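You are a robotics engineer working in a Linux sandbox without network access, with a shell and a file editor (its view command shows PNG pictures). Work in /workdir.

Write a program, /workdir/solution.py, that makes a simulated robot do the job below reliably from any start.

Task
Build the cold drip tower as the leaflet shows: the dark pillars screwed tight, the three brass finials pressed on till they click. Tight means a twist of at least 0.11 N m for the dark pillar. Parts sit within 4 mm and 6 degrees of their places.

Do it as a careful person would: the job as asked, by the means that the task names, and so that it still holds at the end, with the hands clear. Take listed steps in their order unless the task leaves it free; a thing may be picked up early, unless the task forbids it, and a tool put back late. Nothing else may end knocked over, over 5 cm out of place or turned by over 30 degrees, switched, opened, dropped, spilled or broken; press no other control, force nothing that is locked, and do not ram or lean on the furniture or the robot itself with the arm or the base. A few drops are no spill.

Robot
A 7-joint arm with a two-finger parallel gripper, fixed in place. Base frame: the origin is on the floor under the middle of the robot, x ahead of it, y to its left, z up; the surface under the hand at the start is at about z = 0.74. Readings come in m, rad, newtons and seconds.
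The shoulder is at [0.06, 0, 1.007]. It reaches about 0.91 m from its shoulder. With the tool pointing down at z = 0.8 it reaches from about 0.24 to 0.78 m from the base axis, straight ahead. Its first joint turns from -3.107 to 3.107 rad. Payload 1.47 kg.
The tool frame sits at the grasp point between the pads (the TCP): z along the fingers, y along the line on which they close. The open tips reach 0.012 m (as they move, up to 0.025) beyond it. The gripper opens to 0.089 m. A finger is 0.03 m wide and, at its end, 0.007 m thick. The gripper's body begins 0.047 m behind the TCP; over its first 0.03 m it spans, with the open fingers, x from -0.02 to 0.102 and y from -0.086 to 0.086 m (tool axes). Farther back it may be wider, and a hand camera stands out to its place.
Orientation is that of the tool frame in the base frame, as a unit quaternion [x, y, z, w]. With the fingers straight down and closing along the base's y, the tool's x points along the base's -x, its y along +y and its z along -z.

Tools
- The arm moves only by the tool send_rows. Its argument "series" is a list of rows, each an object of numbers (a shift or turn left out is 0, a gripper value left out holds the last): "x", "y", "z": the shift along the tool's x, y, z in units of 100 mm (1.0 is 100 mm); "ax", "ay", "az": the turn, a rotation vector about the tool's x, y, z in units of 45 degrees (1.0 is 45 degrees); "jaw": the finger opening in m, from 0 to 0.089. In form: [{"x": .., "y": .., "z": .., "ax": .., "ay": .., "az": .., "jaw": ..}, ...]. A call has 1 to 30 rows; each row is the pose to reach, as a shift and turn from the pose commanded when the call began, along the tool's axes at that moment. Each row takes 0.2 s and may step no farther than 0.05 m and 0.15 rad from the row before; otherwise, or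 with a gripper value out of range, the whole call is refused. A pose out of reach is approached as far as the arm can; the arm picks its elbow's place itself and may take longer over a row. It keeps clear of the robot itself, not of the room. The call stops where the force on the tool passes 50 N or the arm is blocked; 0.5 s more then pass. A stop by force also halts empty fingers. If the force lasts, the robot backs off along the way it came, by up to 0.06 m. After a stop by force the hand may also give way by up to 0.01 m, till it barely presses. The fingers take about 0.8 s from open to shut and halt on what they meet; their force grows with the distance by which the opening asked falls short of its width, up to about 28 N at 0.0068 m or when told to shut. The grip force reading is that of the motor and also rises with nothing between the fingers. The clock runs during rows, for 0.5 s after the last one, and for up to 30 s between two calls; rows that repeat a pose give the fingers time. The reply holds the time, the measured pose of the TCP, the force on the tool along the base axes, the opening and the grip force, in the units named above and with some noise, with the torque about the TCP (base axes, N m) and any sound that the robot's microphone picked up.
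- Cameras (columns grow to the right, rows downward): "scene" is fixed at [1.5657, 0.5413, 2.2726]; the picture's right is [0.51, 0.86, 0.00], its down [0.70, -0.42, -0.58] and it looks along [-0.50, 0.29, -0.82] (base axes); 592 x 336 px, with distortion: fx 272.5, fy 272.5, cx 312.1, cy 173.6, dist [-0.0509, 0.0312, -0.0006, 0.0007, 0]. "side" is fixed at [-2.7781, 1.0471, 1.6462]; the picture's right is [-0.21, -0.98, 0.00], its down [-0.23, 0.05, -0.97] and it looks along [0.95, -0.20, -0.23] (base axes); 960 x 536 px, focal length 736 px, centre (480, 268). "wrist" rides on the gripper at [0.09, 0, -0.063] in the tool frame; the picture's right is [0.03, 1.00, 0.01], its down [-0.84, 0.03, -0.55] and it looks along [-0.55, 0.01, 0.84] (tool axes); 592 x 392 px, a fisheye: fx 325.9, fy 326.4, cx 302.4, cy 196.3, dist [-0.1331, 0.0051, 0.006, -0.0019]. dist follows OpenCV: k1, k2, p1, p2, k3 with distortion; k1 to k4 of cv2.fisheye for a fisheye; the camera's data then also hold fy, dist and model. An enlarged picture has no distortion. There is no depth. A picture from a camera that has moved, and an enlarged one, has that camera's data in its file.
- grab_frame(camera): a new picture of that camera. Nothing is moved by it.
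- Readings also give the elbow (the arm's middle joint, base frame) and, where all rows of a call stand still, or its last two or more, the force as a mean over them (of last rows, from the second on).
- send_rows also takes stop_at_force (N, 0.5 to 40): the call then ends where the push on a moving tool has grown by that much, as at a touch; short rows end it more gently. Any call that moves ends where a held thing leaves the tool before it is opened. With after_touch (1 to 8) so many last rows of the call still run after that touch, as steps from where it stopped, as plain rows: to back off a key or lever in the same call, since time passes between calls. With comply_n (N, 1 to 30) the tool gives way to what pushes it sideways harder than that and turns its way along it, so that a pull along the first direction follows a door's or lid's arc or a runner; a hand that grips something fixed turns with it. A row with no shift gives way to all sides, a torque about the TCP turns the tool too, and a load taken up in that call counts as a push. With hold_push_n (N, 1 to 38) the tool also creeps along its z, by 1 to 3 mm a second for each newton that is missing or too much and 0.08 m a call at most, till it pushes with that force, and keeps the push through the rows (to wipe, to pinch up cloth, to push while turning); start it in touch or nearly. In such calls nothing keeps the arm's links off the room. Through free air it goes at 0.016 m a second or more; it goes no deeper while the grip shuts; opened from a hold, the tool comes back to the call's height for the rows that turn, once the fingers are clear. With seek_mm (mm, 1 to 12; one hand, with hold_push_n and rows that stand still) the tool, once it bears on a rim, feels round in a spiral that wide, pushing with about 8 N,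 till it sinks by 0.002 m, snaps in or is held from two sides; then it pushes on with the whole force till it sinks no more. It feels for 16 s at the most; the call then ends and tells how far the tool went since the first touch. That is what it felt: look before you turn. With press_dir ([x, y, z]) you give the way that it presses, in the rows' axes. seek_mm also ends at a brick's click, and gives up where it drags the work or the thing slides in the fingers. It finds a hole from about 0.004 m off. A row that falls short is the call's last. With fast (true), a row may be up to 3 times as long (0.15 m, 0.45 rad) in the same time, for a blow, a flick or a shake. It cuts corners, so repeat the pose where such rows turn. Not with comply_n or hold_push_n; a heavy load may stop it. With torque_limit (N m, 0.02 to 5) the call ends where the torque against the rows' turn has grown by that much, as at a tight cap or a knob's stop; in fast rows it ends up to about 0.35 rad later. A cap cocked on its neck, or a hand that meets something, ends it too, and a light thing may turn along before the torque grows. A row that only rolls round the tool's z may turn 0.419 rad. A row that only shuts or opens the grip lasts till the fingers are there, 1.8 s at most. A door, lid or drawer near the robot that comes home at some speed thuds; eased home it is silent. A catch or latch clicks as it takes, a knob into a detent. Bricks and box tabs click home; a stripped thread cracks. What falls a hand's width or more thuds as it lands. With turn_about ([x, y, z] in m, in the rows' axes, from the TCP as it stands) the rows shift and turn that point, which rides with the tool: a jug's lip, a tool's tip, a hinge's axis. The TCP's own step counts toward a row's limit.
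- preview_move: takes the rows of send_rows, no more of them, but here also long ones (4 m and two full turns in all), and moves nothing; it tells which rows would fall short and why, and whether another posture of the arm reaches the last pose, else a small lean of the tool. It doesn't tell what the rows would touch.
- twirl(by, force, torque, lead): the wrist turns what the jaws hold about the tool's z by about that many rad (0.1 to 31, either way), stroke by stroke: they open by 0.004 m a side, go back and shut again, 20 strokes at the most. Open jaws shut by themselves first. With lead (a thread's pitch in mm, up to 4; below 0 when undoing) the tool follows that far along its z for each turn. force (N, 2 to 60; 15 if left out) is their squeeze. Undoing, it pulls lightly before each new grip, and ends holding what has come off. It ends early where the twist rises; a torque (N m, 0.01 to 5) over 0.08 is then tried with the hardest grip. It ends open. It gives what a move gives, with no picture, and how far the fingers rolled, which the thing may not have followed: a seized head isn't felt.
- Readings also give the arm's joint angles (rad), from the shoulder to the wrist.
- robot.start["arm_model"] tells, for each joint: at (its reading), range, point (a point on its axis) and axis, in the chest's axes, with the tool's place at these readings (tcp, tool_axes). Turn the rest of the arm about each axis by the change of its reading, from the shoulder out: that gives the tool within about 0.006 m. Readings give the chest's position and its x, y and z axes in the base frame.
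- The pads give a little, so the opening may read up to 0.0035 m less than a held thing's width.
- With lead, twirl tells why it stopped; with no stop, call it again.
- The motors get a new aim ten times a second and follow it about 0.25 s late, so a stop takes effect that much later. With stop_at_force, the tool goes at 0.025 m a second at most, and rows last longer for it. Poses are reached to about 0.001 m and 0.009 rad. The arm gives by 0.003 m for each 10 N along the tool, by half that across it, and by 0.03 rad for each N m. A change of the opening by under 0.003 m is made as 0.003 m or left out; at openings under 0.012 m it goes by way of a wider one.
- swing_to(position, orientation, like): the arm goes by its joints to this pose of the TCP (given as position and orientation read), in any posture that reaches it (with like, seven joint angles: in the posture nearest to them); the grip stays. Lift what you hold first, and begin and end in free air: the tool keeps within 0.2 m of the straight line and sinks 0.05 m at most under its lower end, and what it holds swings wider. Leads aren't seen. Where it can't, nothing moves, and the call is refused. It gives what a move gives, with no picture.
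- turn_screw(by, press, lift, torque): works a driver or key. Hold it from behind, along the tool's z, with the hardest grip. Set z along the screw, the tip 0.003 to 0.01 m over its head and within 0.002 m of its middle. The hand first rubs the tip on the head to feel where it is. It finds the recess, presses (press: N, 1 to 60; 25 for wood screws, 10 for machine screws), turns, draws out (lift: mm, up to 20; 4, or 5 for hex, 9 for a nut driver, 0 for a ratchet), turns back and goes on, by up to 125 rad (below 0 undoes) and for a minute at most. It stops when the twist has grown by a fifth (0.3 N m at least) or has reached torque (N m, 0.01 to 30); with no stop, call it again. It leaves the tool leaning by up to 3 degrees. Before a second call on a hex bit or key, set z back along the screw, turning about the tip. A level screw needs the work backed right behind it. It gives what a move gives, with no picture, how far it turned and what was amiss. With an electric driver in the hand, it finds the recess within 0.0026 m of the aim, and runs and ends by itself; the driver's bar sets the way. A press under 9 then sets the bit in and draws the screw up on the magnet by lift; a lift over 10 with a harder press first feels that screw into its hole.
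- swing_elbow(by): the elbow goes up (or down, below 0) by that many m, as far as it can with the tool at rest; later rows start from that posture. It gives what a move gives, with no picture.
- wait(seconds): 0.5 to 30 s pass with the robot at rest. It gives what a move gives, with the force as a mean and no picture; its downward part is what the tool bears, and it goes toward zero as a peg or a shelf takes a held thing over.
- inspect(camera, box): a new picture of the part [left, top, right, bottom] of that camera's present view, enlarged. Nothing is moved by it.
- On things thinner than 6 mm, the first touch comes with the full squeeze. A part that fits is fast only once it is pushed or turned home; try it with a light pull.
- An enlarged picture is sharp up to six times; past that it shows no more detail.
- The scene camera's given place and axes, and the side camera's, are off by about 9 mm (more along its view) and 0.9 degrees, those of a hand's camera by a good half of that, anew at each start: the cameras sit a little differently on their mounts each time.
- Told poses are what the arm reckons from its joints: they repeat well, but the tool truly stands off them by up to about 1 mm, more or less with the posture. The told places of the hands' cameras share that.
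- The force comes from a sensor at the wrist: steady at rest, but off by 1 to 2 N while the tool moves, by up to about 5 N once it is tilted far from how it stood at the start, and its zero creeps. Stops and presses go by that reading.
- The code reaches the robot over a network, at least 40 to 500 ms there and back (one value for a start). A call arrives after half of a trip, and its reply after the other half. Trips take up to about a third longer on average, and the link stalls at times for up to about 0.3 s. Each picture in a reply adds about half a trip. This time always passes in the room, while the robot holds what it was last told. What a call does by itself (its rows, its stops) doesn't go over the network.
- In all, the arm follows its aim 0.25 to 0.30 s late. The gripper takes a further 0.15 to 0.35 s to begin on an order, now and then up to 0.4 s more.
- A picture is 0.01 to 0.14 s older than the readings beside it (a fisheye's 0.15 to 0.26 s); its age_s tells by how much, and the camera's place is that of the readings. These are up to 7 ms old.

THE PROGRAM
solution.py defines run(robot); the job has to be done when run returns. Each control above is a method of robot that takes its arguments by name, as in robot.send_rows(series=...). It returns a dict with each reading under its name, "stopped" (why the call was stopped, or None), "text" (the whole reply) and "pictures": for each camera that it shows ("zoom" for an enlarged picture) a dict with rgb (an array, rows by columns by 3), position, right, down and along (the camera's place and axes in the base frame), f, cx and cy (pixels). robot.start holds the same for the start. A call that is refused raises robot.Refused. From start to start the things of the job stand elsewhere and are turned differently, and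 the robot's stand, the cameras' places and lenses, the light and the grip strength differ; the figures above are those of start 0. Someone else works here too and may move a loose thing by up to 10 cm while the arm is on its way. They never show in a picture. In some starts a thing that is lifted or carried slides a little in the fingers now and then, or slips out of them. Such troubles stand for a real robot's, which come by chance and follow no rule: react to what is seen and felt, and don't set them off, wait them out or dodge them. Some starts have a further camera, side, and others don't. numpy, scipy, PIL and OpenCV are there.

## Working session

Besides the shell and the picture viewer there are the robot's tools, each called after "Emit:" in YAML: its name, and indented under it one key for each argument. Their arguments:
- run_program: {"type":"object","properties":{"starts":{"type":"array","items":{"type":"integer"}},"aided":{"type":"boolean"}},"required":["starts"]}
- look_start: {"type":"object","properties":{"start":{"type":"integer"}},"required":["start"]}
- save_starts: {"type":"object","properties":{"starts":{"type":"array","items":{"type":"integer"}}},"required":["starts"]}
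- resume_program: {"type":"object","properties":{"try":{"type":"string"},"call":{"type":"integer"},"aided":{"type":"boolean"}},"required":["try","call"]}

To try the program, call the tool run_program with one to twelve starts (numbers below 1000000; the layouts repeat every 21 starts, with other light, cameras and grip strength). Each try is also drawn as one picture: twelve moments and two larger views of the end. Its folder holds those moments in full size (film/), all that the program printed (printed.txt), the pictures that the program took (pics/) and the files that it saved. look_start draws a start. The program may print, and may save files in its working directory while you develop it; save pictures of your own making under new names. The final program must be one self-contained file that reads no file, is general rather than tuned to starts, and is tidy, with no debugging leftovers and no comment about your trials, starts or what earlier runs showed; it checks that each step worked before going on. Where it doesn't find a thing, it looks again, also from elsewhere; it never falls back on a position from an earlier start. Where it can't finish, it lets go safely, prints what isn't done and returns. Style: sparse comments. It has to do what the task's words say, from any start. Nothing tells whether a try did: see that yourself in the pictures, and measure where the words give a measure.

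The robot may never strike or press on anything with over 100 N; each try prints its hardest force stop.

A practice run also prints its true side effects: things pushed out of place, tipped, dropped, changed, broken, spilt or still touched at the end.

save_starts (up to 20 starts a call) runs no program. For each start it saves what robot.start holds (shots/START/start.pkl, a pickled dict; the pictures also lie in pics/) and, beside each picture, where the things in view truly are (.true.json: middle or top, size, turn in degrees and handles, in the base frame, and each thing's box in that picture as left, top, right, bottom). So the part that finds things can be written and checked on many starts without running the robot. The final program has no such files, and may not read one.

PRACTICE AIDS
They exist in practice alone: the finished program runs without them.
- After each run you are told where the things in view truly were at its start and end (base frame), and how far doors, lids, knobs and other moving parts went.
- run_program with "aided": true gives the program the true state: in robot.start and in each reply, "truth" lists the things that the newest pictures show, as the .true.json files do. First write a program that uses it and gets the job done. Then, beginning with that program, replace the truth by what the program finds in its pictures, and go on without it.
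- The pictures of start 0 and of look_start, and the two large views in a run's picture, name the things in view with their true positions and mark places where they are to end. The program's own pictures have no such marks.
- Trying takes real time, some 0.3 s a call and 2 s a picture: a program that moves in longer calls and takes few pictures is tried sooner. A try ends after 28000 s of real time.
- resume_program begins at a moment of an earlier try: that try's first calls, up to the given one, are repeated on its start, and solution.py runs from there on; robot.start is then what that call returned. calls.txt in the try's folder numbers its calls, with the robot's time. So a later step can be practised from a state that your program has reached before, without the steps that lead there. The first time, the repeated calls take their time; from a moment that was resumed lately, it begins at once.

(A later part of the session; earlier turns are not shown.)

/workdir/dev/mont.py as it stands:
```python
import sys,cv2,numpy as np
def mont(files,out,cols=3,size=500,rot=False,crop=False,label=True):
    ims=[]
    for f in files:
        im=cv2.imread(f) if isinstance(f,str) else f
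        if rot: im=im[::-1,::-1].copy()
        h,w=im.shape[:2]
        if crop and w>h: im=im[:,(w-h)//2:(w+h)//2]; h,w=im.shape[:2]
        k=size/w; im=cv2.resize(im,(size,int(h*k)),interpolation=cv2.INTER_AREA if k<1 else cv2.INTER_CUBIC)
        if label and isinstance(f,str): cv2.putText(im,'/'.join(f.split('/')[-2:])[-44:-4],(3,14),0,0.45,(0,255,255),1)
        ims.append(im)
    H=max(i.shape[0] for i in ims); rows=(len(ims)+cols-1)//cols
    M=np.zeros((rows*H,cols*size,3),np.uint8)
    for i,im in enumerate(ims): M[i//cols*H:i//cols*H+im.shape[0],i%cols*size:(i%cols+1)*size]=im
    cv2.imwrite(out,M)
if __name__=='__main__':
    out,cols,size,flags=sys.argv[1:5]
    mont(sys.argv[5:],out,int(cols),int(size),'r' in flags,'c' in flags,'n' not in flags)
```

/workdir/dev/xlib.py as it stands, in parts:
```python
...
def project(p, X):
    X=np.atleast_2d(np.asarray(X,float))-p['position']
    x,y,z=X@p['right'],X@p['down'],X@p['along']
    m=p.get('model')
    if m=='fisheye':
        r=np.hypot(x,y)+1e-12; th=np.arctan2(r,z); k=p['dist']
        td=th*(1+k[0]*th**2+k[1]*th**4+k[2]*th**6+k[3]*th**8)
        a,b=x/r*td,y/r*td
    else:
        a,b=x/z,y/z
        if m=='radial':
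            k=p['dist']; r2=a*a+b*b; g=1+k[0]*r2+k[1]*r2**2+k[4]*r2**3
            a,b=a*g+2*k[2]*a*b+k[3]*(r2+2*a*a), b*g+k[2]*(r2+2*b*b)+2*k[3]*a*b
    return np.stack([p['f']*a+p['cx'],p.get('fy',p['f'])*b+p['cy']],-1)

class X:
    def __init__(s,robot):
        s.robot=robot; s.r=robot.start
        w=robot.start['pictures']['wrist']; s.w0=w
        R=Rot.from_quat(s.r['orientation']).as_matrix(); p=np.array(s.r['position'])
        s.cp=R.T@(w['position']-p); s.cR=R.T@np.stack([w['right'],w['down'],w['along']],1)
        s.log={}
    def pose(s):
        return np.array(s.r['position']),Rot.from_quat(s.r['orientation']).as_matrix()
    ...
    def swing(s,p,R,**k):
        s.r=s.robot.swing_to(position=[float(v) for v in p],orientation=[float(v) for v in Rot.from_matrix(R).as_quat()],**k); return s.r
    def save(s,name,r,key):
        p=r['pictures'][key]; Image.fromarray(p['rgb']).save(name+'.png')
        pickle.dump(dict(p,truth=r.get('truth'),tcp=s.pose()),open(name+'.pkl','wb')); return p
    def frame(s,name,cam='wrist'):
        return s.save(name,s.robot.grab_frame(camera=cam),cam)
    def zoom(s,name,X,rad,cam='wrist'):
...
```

View /tmp/a.png

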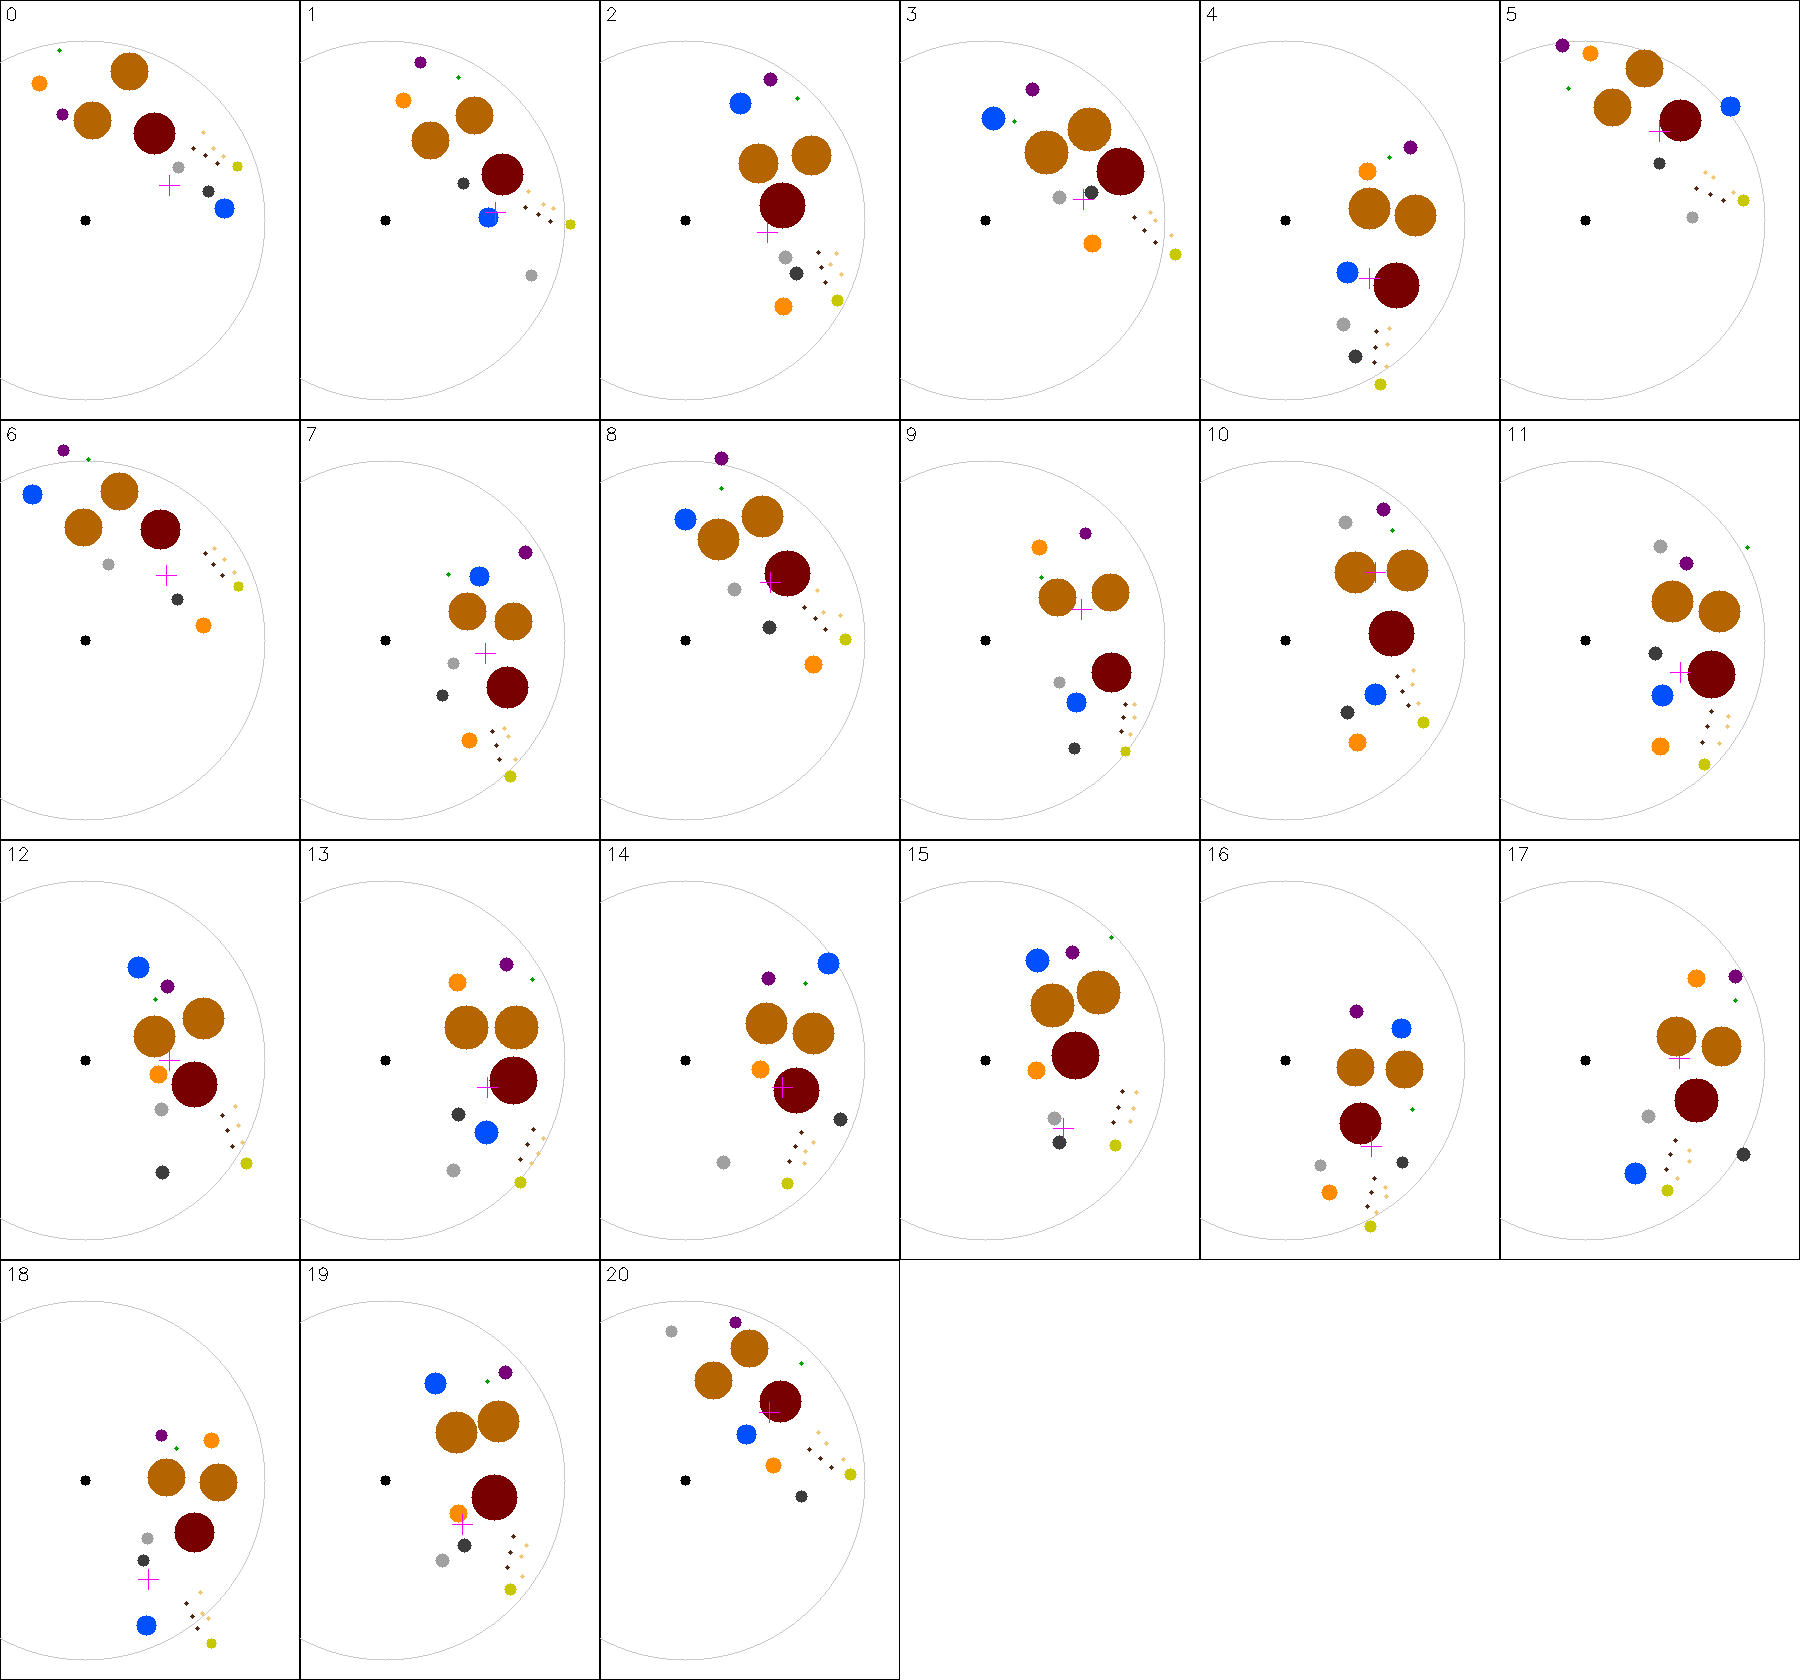

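```bash
cd /workdir && cat > /tmp/p.py <<'EOF'
import sys,pickle; sys.path.insert(0,'/workdir/dev')
from mont import *
ims=[]
for s in range(2,32):
    d=pickle.load(open(f'/workdir/shots/{s}/start.pkl','rb')); w=d['pictures']['wrist']
    im=w['rgb'][...,::-1].copy(); cv2.putText(im,str(s),(5,30),0,1,(0,255,255),2); ims.append(im)
    from scipy.spatial.transform import Rotation as Rot
    R=Rot.from_quat(d['orientation']).as_matrix()
    print(s,w['rgb'].shape,w['f'],w['cx'],w['cy'],w['model'],np.round(R.T@(w['position']-d['position']),4),np.round(R.T@w['along'],3),np.round(R.T@w['right'],3),d['joint angles'])
mont(ims,'/tmp/a.png',5,380)
EOF
python3 /tmp/p.py
```

```text
2 (392, 592, 3) 329.2 294.2 184.2 fisheye [ 0.0839 -0.0017 -0.0584] [-0.541  0.02   0.841] [-0.039  0.998 -0.049] [1.134, -0.895, -0.799, 2.154, -0.595, 1.679, -2.655]
3 (392, 592, 3) 342.0 300.4 197.0 fisheye [ 0.0916  0.0023 -0.0603] [-0.441  0.061  0.895] [ 0.045  0.998 -0.046] [0.934, -0.325, -0.628, 2.087, -0.194, 1.325, -2.763]
4 (392, 592, 3) 321.5 284.7 207.4 fisheye [ 0.0925  0.0007 -0.0567] [-0.587  0.018  0.809] [ 0.029  1.    -0.001] [-0.703, -0.227, 0.086, 2.056, 0.019, 1.311, 2.515]
5 (392, 592, 3) 347.1 297.5 199.7 fisheye [ 0.0927  0.0051 -0.0592] [-0.553  0.041  0.832] [ 0.073  0.997 -0.001] [0.841, -0.033, 0.024, 2.023, 0.003, 1.152, -2.281]
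6 (392, 592, 3) 327.3 295.3 207.8 fisheye [ 0.0926  0.0024 -0.0625] [-0.452 -0.044  0.891] [-0.068  0.998  0.015] [0.728, -0.216, -0.054, 1.929, -0.009, 1.431, -2.464]
7 (392, 592, 3) 329.9 306.3 201.8 fisheye [ 0.0904  0.0001 -0.062 ] [-0.531 -0.042  0.846] [0.023 0.998 0.064] [-1.663, -0.803, 1.031, 1.951, 0.668, 1.655, 2.403]
8 (392, 592, 3) 321.2 303.7 195.2 fisheye [ 0.0877  0.003  -0.0619] [-0.56   0.037  0.827] [-0.048  0.996 -0.077] [0.859, -0.234, -0.229, 1.962, -0.054, 1.407, -2.498]
9 (392, 592, 3) 333.9 305.4 195.1 fisheye [ 0.0892  0.0053 -0.06  ] [-0.565 -0.026  0.825] [0.035 0.998 0.056] [1.642, -0.618, -1.114, 2.201, -0.571, 1.295, -2.351]
10 (392, 592, 3) 317.2 290.5 186.0 fisheye [ 0.0877  0.0012 -0.0624] [-0.537  0.015  0.844] [0.051 0.999 0.015] [0.632, -0.096, 0.007, 1.82, 0.002, 1.415, -2.505]
11 (392, 592, 3) 346.3 281.6 191.0 fisheye [ 0.093   0.0005 -0.0612] [-0.56  -0.054  0.827] [-0.012  0.998  0.057] [-0.766, -0.262, 0.398, 2.171, 0.106, 1.215, 2.723]
12 (392, 592, 3) 327.2 294.0 200.0 fisheye [ 0.0924 -0.0051 -0.0622] [-0.504  0.009  0.864] [-0.052  0.998 -0.04 ] [1.292, -0.925, -0.859, 2.234, -0.649, 1.611, -2.491]
13 (392, 592, 3) 330.1 287.8 198.0 fisheye [ 0.0917  0.0066 -0.0596] [-0.564  0.026  0.825] [ 0.016  1.    -0.02 ] [-0.853, -0.218, 0.525, 1.958, 0.11, 1.375, 2.782]
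14 (392, 592, 3) 332.5 301.7 204.3 fisheye [ 0.0903  0.0066 -0.0568] [-0.546  0.063  0.835] [ 0.011  0.998 -0.068] [-1.768, -0.817, 1.1, 2.098, 0.709, 1.513, 2.251]
15 (392, 592, 3) 320.8 299.3 188.8 fisheye [ 0.0913  0.0049 -0.0612] [-0.518  0.002  0.856] [-0.081  0.995 -0.052] [-0.59, -0.204, -0.113, 1.848, -0.023, 1.494, 2.442]
16 (392, 592, 3) 323.0 284.6 188.4 fisheye [ 0.0936 -0.0031 -0.0593] [-0.455 -0.019  0.89 ] [-0.087  0.996 -0.023] [-1.021, 0.035, 0.241, 1.773, -0.009, 1.333, 2.361]
17 (392, 592, 3) 334.7 307.6 198.9 fisheye [ 0.0858  0.0002 -0.0605] [-0.512 -0.027  0.859] [0.027 0.999 0.047] [1.382, -0.724, -0.909, 1.951, -0.555, 1.67, -2.588]
18 (392, 592, 3) 352.0 292.4 187.3 fisheye [ 0.0931  0.0003 -0.0587] [-0.579 -0.026  0.815] [0.006 0.999 0.036] [-0.995, -0.003, -0.01, 1.972, 0.0, 1.173, 2.135]
19 (392, 592, 3) 311.1 295.3 196.1 fisheye [ 0.093  -0.0031 -0.0581] [-0.474  0.031  0.88 ] [0.086 0.996 0.011] [-0.641, -0.407, 0.098, 2.108, 0.038, 1.438, 2.587]
20 (392, 592, 3) 341.1 313.8 202.5 fisheye [ 0.0906  0.0037 -0.0571] [-0.483 -0.06   0.874] [-0.001  0.998  0.069] [0.668, -0.164, 0.005, 1.894, 0.0, 1.412, -2.466]
21 (392, 592, 3) 342.5 309.8 195.1 fisheye [ 0.0855 -0.0035 -0.058 ] [-0.542 -0.001  0.84 ] [-0.071  0.997 -0.045] [1.306, 0.093, 0.009, 1.644, 0.002, 1.403, -1.826]
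22 (392, 592, 3) 326.9 288.3 202.8 fisheye [ 0.0916  0.0001 -0.0605] [-0.583  0.018  0.812] [0.089 0.995 0.042] [-0.674, -0.239, 0.201, 2.136, 0.051, 1.239, 2.646]
23 (392, 592, 3) 319.6 311.1 189.7 fisheye [ 0.0884 -0.0041 -0.0569] [-0.467  0.058  0.882] [ 0.099  0.995 -0.012] [-1.538, -1.033, 0.806, 2.128, 0.691, 1.808, 2.285]
24 (392, 592, 3) 339.6 299.4 195.9 fisheye [ 0.0868  0.0028 -0.061 ] [-0.489  0.06   0.87 ] [ 0.11   0.994 -0.007] [1.018, -0.407, -0.005, 2.231, 0.0, 1.318, -2.126]
25 (392, 592, 3) 346.3 313.1 189.0 fisheye [ 0.0916  0.003  -0.063 ] [-0.508  0.025  0.861] [0.091 0.996 0.025] [-0.684, -0.239, 0.145, 2.032, 0.035, 1.346, 2.59]
26 (392, 592, 3) 325.4 295.5 196.8 fisheye [ 0.0923 -0.0014 -0.0606] [-0.441  0.045  0.897] [ 0.019  0.999 -0.041] [1.279, -0.515, -0.688, 2.155, -0.323, 1.408, -2.426]
27 (392, 592, 3) 314.4 296.7 190.4 fisheye [ 0.0874  0.0012 -0.0618] [-0.576  0.005  0.817] [-0.033  0.999 -0.029] [1.403, -0.459, -0.002, 2.162, -0.002, 1.438, -1.74]
28 (392, 592, 3) 326.2 291.6 198.3 fisheye [ 0.0861  0.0072 -0.0618] [-0.495  0.053  0.868] [ 0.1    0.995 -0.003] [-1.042, -0.222, -0.003, 2.054, 0.0, 1.309, 2.098]
29 (392, 592, 3) 341.1 289.2 200.7 fisheye [ 0.0881 -0.0014 -0.0592] [-0.49  -0.071  0.869] [0.042 0.994 0.105] [1.066, -0.061, 0.012, 1.733, 0.0, 1.468, -2.065]
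30 (392, 592, 3) 327.4 292.3 190.2 fisheye [ 0.0899 -0.0038 -0.0605] [-0.457  0.062  0.887] [ 0.078  0.997 -0.03 ] [-0.452, 0.014, -0.023, 1.92, -0.002, 1.211, 2.669]
31 (392, 592, 3) 333.3 292.4 194.6 fisheye [ 0.0941 -0.0048 -0.0621] [-0.544  0.042  0.838] [0.095 0.995 0.012] [-0.787, -0.182, 0.321, 2.014, 0.059, 1.3, 2.653]
```

View /tmp/a.png

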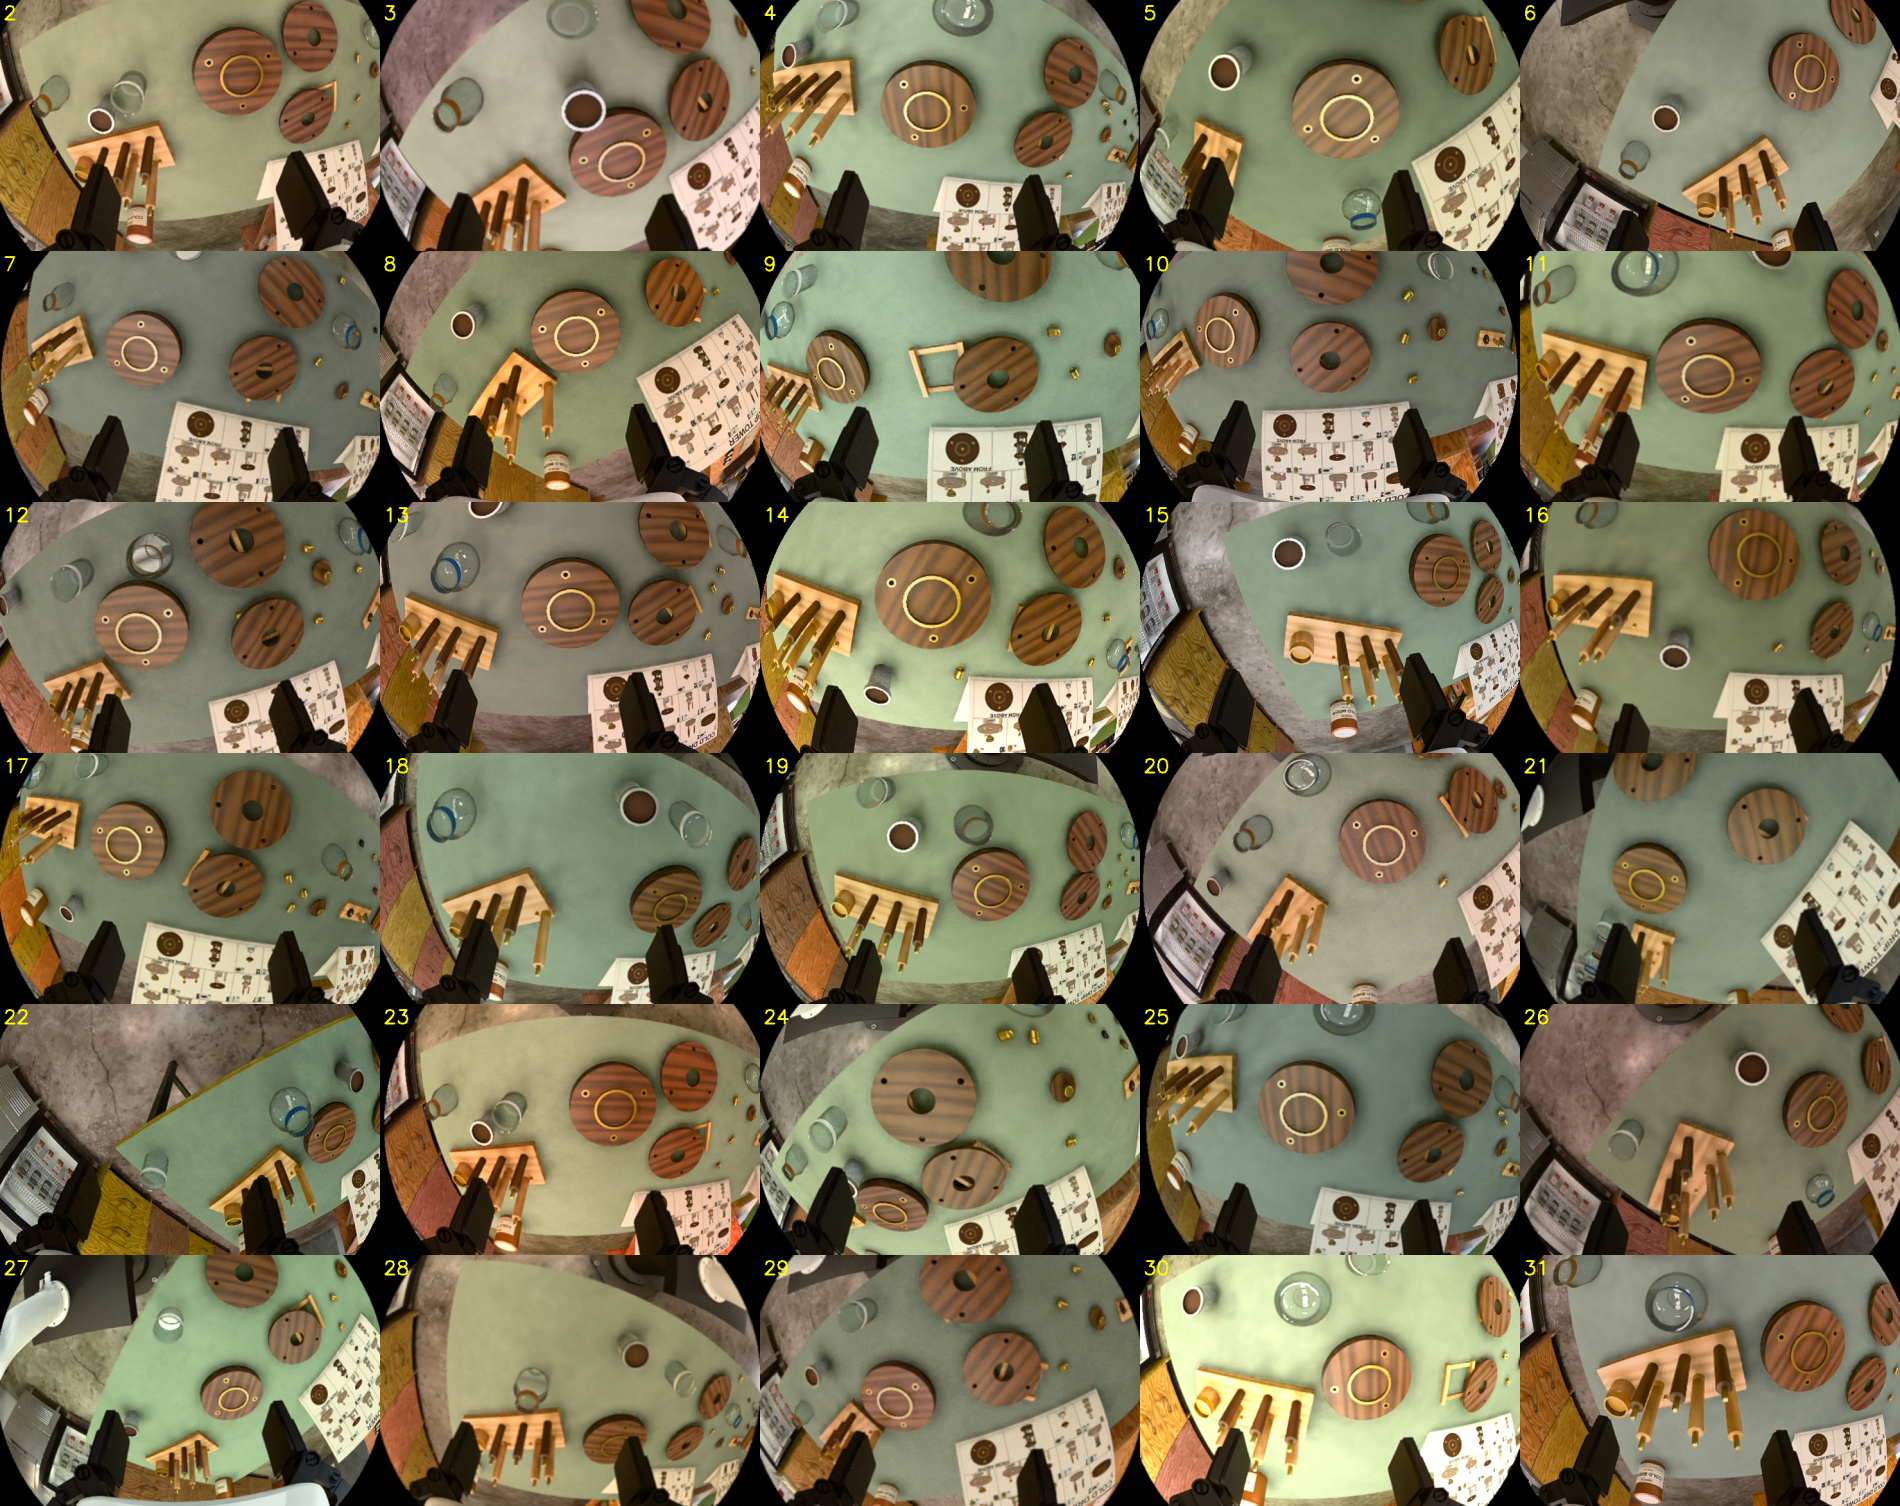

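```bash
cd /workdir && cat >> dev/xlib.py <<'EOF'

def tool(az, lean=0.0):
    u=np.array([np.cos(az),np.sin(az),0]); up=np.array([0,0,1.0])
    z=-np.cos(lean)*up+np.sin(lean)*u; x=np.cos(lean)*u+np.sin(lean)*up
    return np.stack([x,np.cross(z,x),z],1)

def move(s,p,R=None,jaw=None,step=0.04,hold=0,**kw):
    p0,R0=s.pose(); R=R0 if R is None else R
    d=R0.T@(np.array(p)-p0); w=Rot.from_matrix(R0.T@R).as_rotvec()
    n=int(max(1,np.ceil(np.linalg.norm(d)/step),np.ceil(np.linalg.norm(w)/0.14)))
    n=min(n,30-hold)
    rows=[]
    for i in list(range(1,n+1))+[n]*hold:
        v=np.r_[d*10,w/(np.pi/4)]*i/n
        row=dict(zip(['x','y','z','ax','ay','az'],map(float,v)))
        if jaw is not None: row['jaw']=jaw
        rows.append(row)
    s.r=s.robot.send_rows(series=rows,**kw)
    p1,R1=s.pose()
    print('move err mm',np.round((p1-p)*1e3,1),'mrad',np.round(Rot.from_matrix(R1@R.T).as_rotvec()*1e3),s.r['joint angles'],s.r['force'],s.r['torque'],s.r['grip_width'],s.r['stopped'])
    return s.r
X.move=move
EOF
cat dev/xlib.py > solution.py; cat >> solution.py <<'EOF'
def run(robot):
    import os
    print(os.getcwd(), os.path.exists('/workdir/dev/xlib.py'))
    x=X(robot)
    p,R=x.pose()
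    x.move([p[0],p[1],1.13],R)
    for i,a in enumerate(np.radians(np.arange(-66,111,22))):
        lean=np.arctan2(-x.cR[0,2],x.cR[2,2])+np.radians(5)
        R=tool(a,lean); c=np.array([0.06+0.5*np.cos(a),0.5*np.sin(a),1.22])
        if i==0: x.swing(c-R@x.cp,R,like=[float(a),-0.3,0,1.9,0,0.9,0])
        else: x.move(c-R@x.cp,R,hold=1)
        x.frame(f'sv{i}')
EOF
```

```text
(no output)
```

Emit:
run_program:
  starts: [0,1]
  aided: true

```text
start 0: the program ran to its end; ended at 23 s after 19 calls; force stops 0; side effects: none; picture: runs/006_start0/film.png
truly, at the start (base frame, m): tower base middle [0.337, 0.348, 0.757], turned -113.0 degrees; glass carafe middle [-0.123, 0.547, 0.784], turned 74.0 degrees; round shelf middle [0.09, 0.398, 0.759], turned -10.0 degrees; round shelf middle [0.239, 0.595, 0.759], turned 16.0 degrees; glass tube middle [0.435, 0.212, 0.78], turned 79.0 degrees; coffee basket middle [0.553, 0.114, 0.773], turned -125.0 degrees; pale pillar middle [0.534, 0.349, 0.83], turned -130.0 degrees; pale pillar middle [0.572, 0.285, 0.83], turned 84.0 degrees; pale pillar middle [0.612, 0.255, 0.83], turned 25.0 degrees; brass drip cup middle [0.669, 0.214, 0.786], turned -3.0 degrees; glass globe middle [0.616, 0.046, 0.789], turned 121.0 degrees; globe cover middle [-0.03, 0.424, 0.756], turned 100.0 degrees; dark pillar middle [0.492, 0.286, 0.816], turned -107.0 degrees; dark pillar middle [0.541, 0.257, 0.816], turned 3.0 degrees; dark pillar middle [0.59, 0.228, 0.816], turned -109.0 degrees; pillar board middle [0.592, 0.26, 0.767], turned -31.0 degrees
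truly, at the end (base frame, m): tower base middle [0.337, 0.348, 0.757], turned -113.0 degrees; glass carafe middle [-0.123, 0.547, 0.784], turned 74.0 degrees; round shelf middle [0.09, 0.398, 0.759], turned -10.0 degrees; round shelf middle [0.239, 0.595, 0.759], turned 16.0 degrees; glass tube middle [0.435, 0.212, 0.78], turned 79.0 degrees; coffee basket middle [0.553, 0.114, 0.773], turned -125.0 degrees; pale pillar middle [0.534, 0.349, 0.83], turned -130.0 degrees; pale pillar middle [0.572, 0.285, 0.83], turned 84.0 degrees; pale pillar middle [0.612, 0.255, 0.83], turned 25.0 degrees; brass drip cup middle [0.669, 0.214, 0.786], turned -3.0 degrees; glass globe middle [0.616, 0.046, 0.789], turned 121.0 degrees; globe cover middle [-0.03, 0.424, 0.756], turned 100.0 degrees; dark pillar middle [0.492, 0.286, 0.816], turned -107.0 degrees; dark pillar middle [0.541, 0.257, 0.816], turned 3.0 degrees; dark pillar middle [0.59, 0.228, 0.816], turned -109.0 degrees; brass finial middle [-0.041, 0.678, 0.749], turned -73.0 degrees
/workdir/runs/006_start0 True
move err mm [ 0.2 -0.1  0.7] mrad [ 2. -2.  2.] [1.278, -0.483, -0.646, 1.915, -0.284, 1.62, -2.466] [0.2, -0.3, -0.4] [0.05, 0.04, -0.01] 0.0888 None
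move err mm [0.2 0.6 0. ] mrad [-4.  3. -4.] [-0.476, -0.522, -0.248, 2.368, -0.257, 0.625, 0.192] [0.3, 0.1, -0.4] [-0.05, -0.04, -0.05] 0.0888 None
move err mm [-0.7 -0.4  0.2] mrad [-1. -1. -2.] [-0.225, -0.511, -0.138, 2.374, -0.138, 0.613, 0.103] [-0.2, 0.2, -0.6] [-0.05, -0.09, -0.04] 0.0888 None
move err mm [-1.1  0.7  0.2] mrad [ 2. -3.  1.] [0.026, -0.51, -0.019, 2.377, -0.023, 0.607, 0.019] [-0.2, -0.3, -0.2] [0.05, -0.03, 0.0] 0.0888 None
move err mm [-0.6 -0.4 -0.8] mrad [-3. -4.  4.] [0.276, -0.51, 0.094, 2.377, 0.089, 0.606, -0.07] [0.1, -0.2, 0.1] [0.03, 0.05, -0.01] 0.0888 None
move err mm [-0.4  0.2  1.9] mrad [-1. -1.  2.] [0.524, -0.517, 0.211, 2.365, 0.204, 0.625, -0.15] [0.4, -0.1, -0.5] [0.05, 0.07, 0.01] 0.0888 None
move err mm [ 0.8 -0.3  0.4] mrad [ 0.  5. -1.] [0.775, -0.532, 0.321, 2.361, 0.321, 0.642, -0.234] [0.5, -0.4, 0.1] [0.06, 0.14, 0.05] 0.0888 None
move err mm [-0.3  0.3 -0.7] mrad [ 4. -4.  2.] [1.023, -0.56, 0.438, 2.36, 0.433, 0.656, -0.318] [0.3, -0.1, -0.2] [0.04, 0.11, 0.03] 0.0888 None
move err mm [-0.1  0.2  1.1] mrad [ 3.  1. -8.] [1.541, -0.534, 0.326, 2.363, 0.309, 0.635, -0.216] [0.6, -0.4, -0.1] [0.08, 0.16, 0.06] 0.0888 None

start 1: the program ran to its end; ended at 28 s after 19 calls; force stops 0; side effects: none; picture: runs/006_start1/film.png
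truly, at the start (base frame, m): tower base middle [0.53, 0.183, 0.757], turned -60.0 degrees; glass carafe middle [0.133, 0.48, 0.784], turned -32.0 degrees; round shelf middle [0.243, 0.317, 0.76], turned 31.0 degrees; round shelf middle [0.418, 0.419, 0.76], turned -3.0 degrees; glass tube middle [0.647, -0.223, 0.781], turned 143.0 degrees; coffee basket middle [0.373, 0.145, 0.773], turned 145.0 degrees; pale pillar middle [0.633, 0.113, 0.83], turned -120.0 degrees; pale pillar middle [0.694, 0.063, 0.83], turned -136.0 degrees; pale pillar middle [0.734, 0.047, 0.83], turned -155.0 degrees; brass drip cup middle [0.801, -0.016, 0.787], turned 4.0 degrees; glass globe middle [0.472, 0.009, 0.789], turned -123.0 degrees; globe cover middle [0.202, 0.631, 0.756], turned -104.0 degrees; dark pillar middle [0.622, 0.049, 0.816], turned -76.0 degrees; dark pillar middle [0.672, 0.022, 0.816], turned -66.0 degrees; dark pillar middle [0.721, -0.004, 0.816], turned 14.0 degrees; pillar board middle [0.722, 0.027, 0.768], turned -29.0 degrees
truly, at the end (base frame, m): tower base middle [0.53, 0.183, 0.757], turned -60.0 degrees; glass carafe middle [0.133, 0.48, 0.784], turned -32.0 degrees; round shelf middle [0.243, 0.317, 0.76], turned 31.0 degrees; round shelf middle [0.418, 0.419, 0.76], turned -3.0 degrees; glass tube middle [0.647, -0.223, 0.781], turned 143.0 degrees; coffee basket middle [0.373, 0.145, 0.773], turned 145.0 degrees; pale pillar middle [0.633, 0.113, 0.83], turned -120.0 degrees; pale pillar middle [0.694, 0.063, 0.83], turned -136.0 degrees; pale pillar middle [0.734, 0.047, 0.83], turned -155.0 degrees; brass drip cup middle [0.801, -0.016, 0.787], turned 4.0 degrees; glass globe middle [0.472, 0.009, 0.789], turned -123.0 degrees; globe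 cover middle [0.202, 0.631, 0.756], turned -104.0 degrees; dark pillar middle [0.622, 0.049, 0.816], turned -76.0 degrees; dark pillar middle [0.672, 0.022, 0.816], turned -66.0 degrees; dark pillar middle [0.721, -0.004, 0.816], turned 14.0 degrees; brass finial middle [0.354, 0.571, 0.749], turned -178.0 degrees
/workdir/runs/006_start1 True
move err mm [-0.1  0.4  0.8] mrad [ 0. -0. -2.] [1.625, -0.487, -1.176, 1.667, -0.452, 1.663, -2.691] [0.0, 0.0, -0.1] [0.0, -0.01, 0.01] 0.0889 None
move err mm [ 0.9 -0.1  0.7] mrad [2. 2. 0.] [-1.365, -0.593, 0.525, 2.379, 0.55, 0.621, -0.384] [-0.3, -0.1, -0.1] [0.01, -0.04, 0.0] 0.0889 None
move err mm [ 0.7 -0.   0.1] mrad [-3. -5. -3.] [-1.112, -0.642, 0.623, 2.372, 0.682, 0.66, -0.475] [0.0, -0.1, -0.2] [0.01, -0.02, 0.0] 0.0889 None
move err mm [ 0.2 -0.2 -0.4] mrad [6. 9. 2.] [-0.855, -0.693, 0.702, 2.351, 0.796, 0.738, -0.557] [-0.2, -0.3, -0.1] [0.03, -0.03, 0.02] 0.0889 None
move err mm [-0.3  0.2 -0.2] mrad [-1. -8. -7.] [-0.26, -0.618, 0.567, 2.386, 0.599, 0.625, -0.414] [0.0, -0.5, -0.3] [0.07, -0.03, 0.05] 0.0889 None
move err mm [-0.7 -1.  -0. ] mrad [ 2.  0. 10.] [0.012, -0.66, 0.637, 2.37, 0.719, 0.686, -0.513] [0.2, -0.4, -0.1] [0.06, 0.02, 0.04] 0.0889 None
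move err mm [0.3 0.4 0.6] mrad [-2. -1. -7.] [0.262, -0.717, 0.728, 2.351, 0.826, 0.747, -0.569] [0.1, -0.4, -0.1] [0.06, 0.02, 0.03] 0.0889 None
move err mm [-0.1 -0.6  0.7] mrad [-0.  1.  4.] [0.63, -0.73, 0.733, 2.351, 0.85, 0.766, -0.593] [0.1, -0.2, -0.1] [0.04, 0.01, 0.02] 0.0889 None
move err mm [ 0.2 -0.   0.4] mrad [-4.  1. -4.] [1.758, -0.52, 0.159, 2.407, 0.143, 0.541, -0.086] [0.3, -0.3, -0.1] [0.04, 0.04, 0.02] 0.0889 None
```

```bash
cd /workdir/runs/006_start1 && python3 ../../dev/mont.py /tmp/a.png 3 592 - sv?.png
```

```text
(no output)
```

View /tmp/a.png

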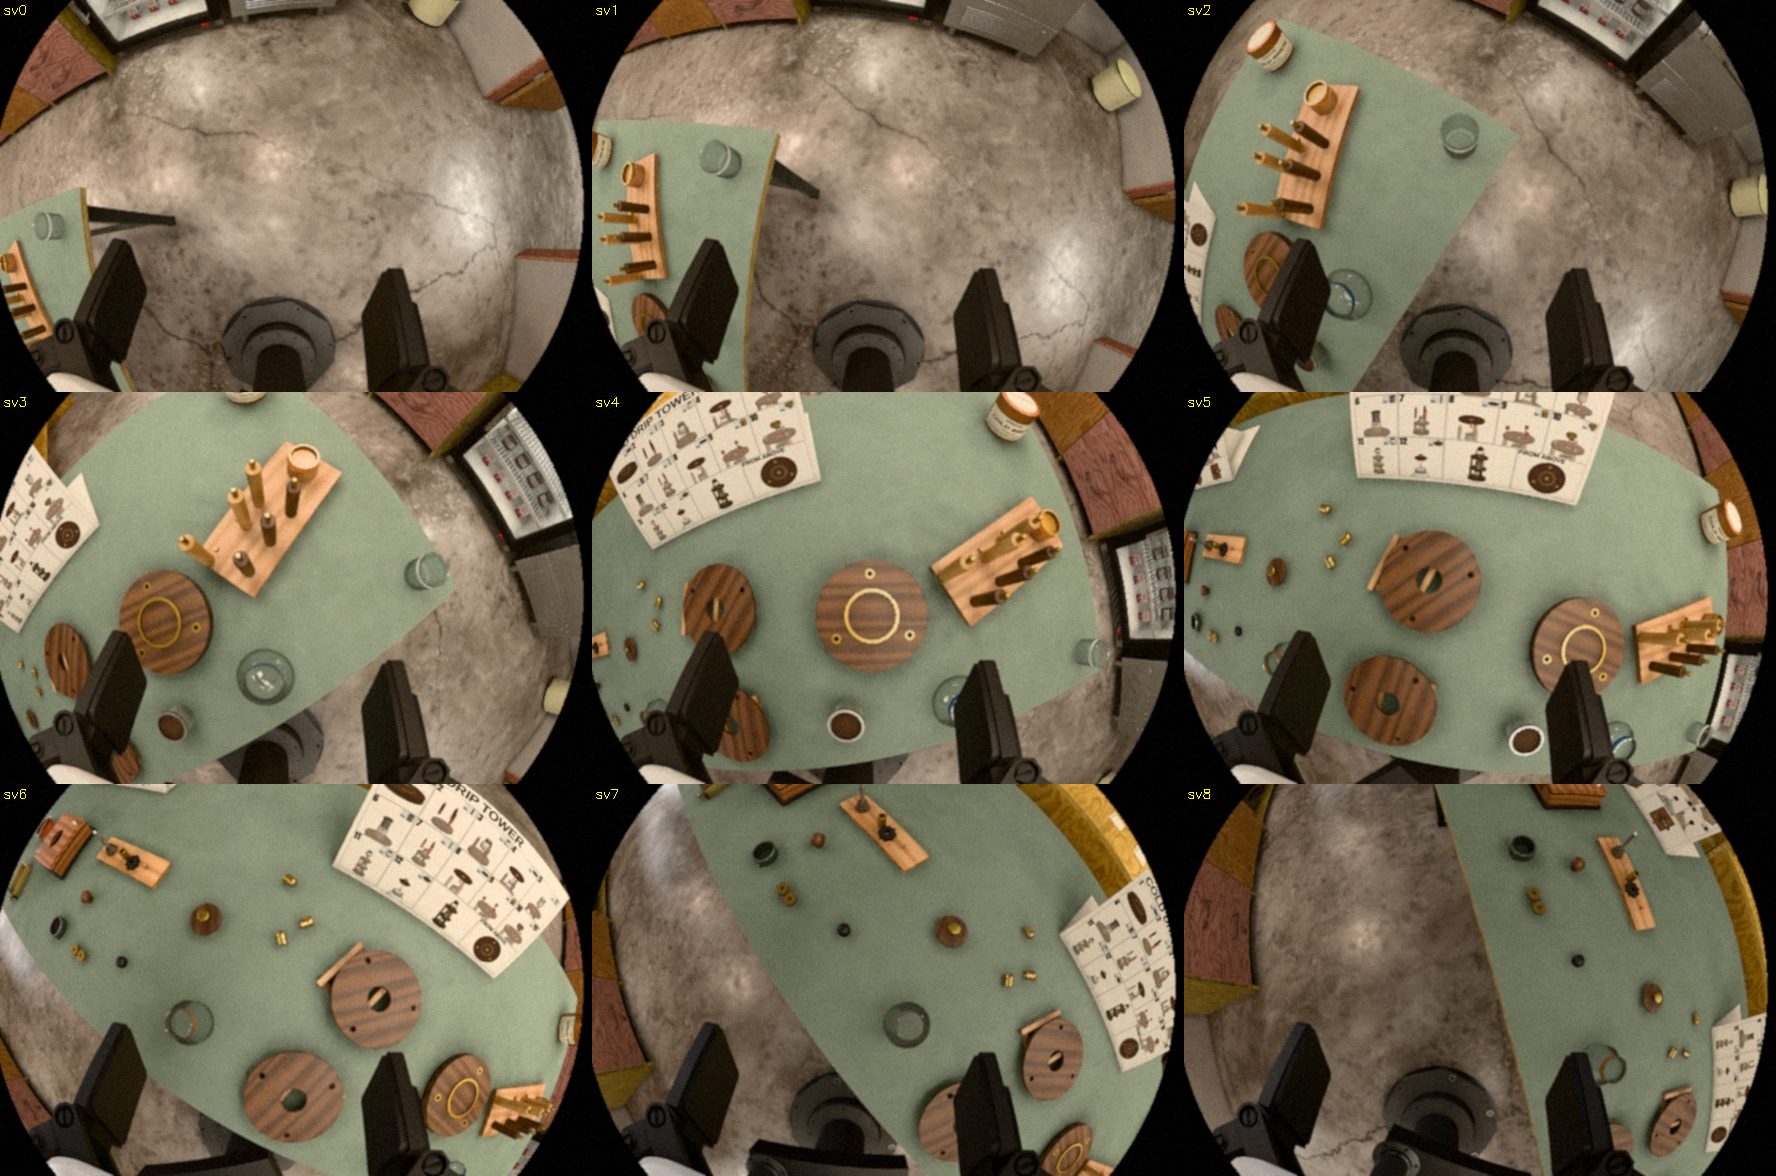

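```bash
cd /workdir && cat >> dev/xlib.py <<'EOF'

def view(s,T,az,tilt,dist):
    """camera axis through T; tilt>0 looks outward along az"""
    lean=np.arctan2(-s.cR[0,2],s.cR[2,2])+tilt
    R=tool(az,lean-0.15); d=R@s.cR@np.array([0,-0.15,1.0]); d/=np.linalg.norm(d)
    return np.array(T)-d*dist-R@s.cp,R
X.view=view
def azim(p): return np.arctan2(p[1],p[0]-0.06)
EOF
cat dev/xlib.py > solution.py; cat >> solution.py <<'EOF'
def run(robot):
    x=X(robot); T=robot.start['truth']; get=lambda n:[t for t in T if t['name']==n]
    p,R=x.pose()
    x.move([p[0],p[1],1.13],R)
    b=np.array(get('tower base')[0]['centre'])+[0,0,0.01]; a=azim(b)
    x.move(*x.view(b,a+np.sign(x.r['joint angles'][6])*-1.5,0,0.4))
    i=0
    for da,tilt,d in [(0,0,0.33),(0,-0.5,0.33),(1.5,-0.5,0.33),(2.6,-0.5,0.33),(1.5,0.3,0.35),(0,0.5,0.35),(-1.5,0.3,0.35),(-2.6,-0.5,0.33),(-1.5,-0.5,0.33),(0,0,0.2),(0,0,0.45)]:
        x.move(*x.view(b,a+da,tilt,d),hold=2); x.zoom(f'base{i}',b,0.095); i+=1
    for n in ['glass carafe','globe cover','round shelf','coffee basket','glass globe','glass tube','brass drip cup','dark pillar']:
        t=get(n)[1 if n=='dark pillar' else 0]; c=np.array(t['centre']); a=azim(c)
        for j,(da,tilt) in enumerate([(0,0.15),(1.0,0.6),(-1.0,0.6)]):
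            x.move(*x.view(c,a+da,tilt,0.36),hold=2); x.zoom(n.split()[-1]+str(j),c,max(t['size'])*(0.7 if n!='dark pillar' else 1))
    x.move(*x.view([0.55,-0.1,0.74],0,0,0.25))
    for w in (0.089,0.05,0.02,0.0):
        x.move(*x.pose(),jaw=w,hold=3); x.save(f'jaw{int(w*1000)}',robot.inspect(camera='wrist',box=[86,92,486,392]),'zoom'); x.frame(f'jawf{int(w*1000)}')
EOF
```

```text
(no output)
```

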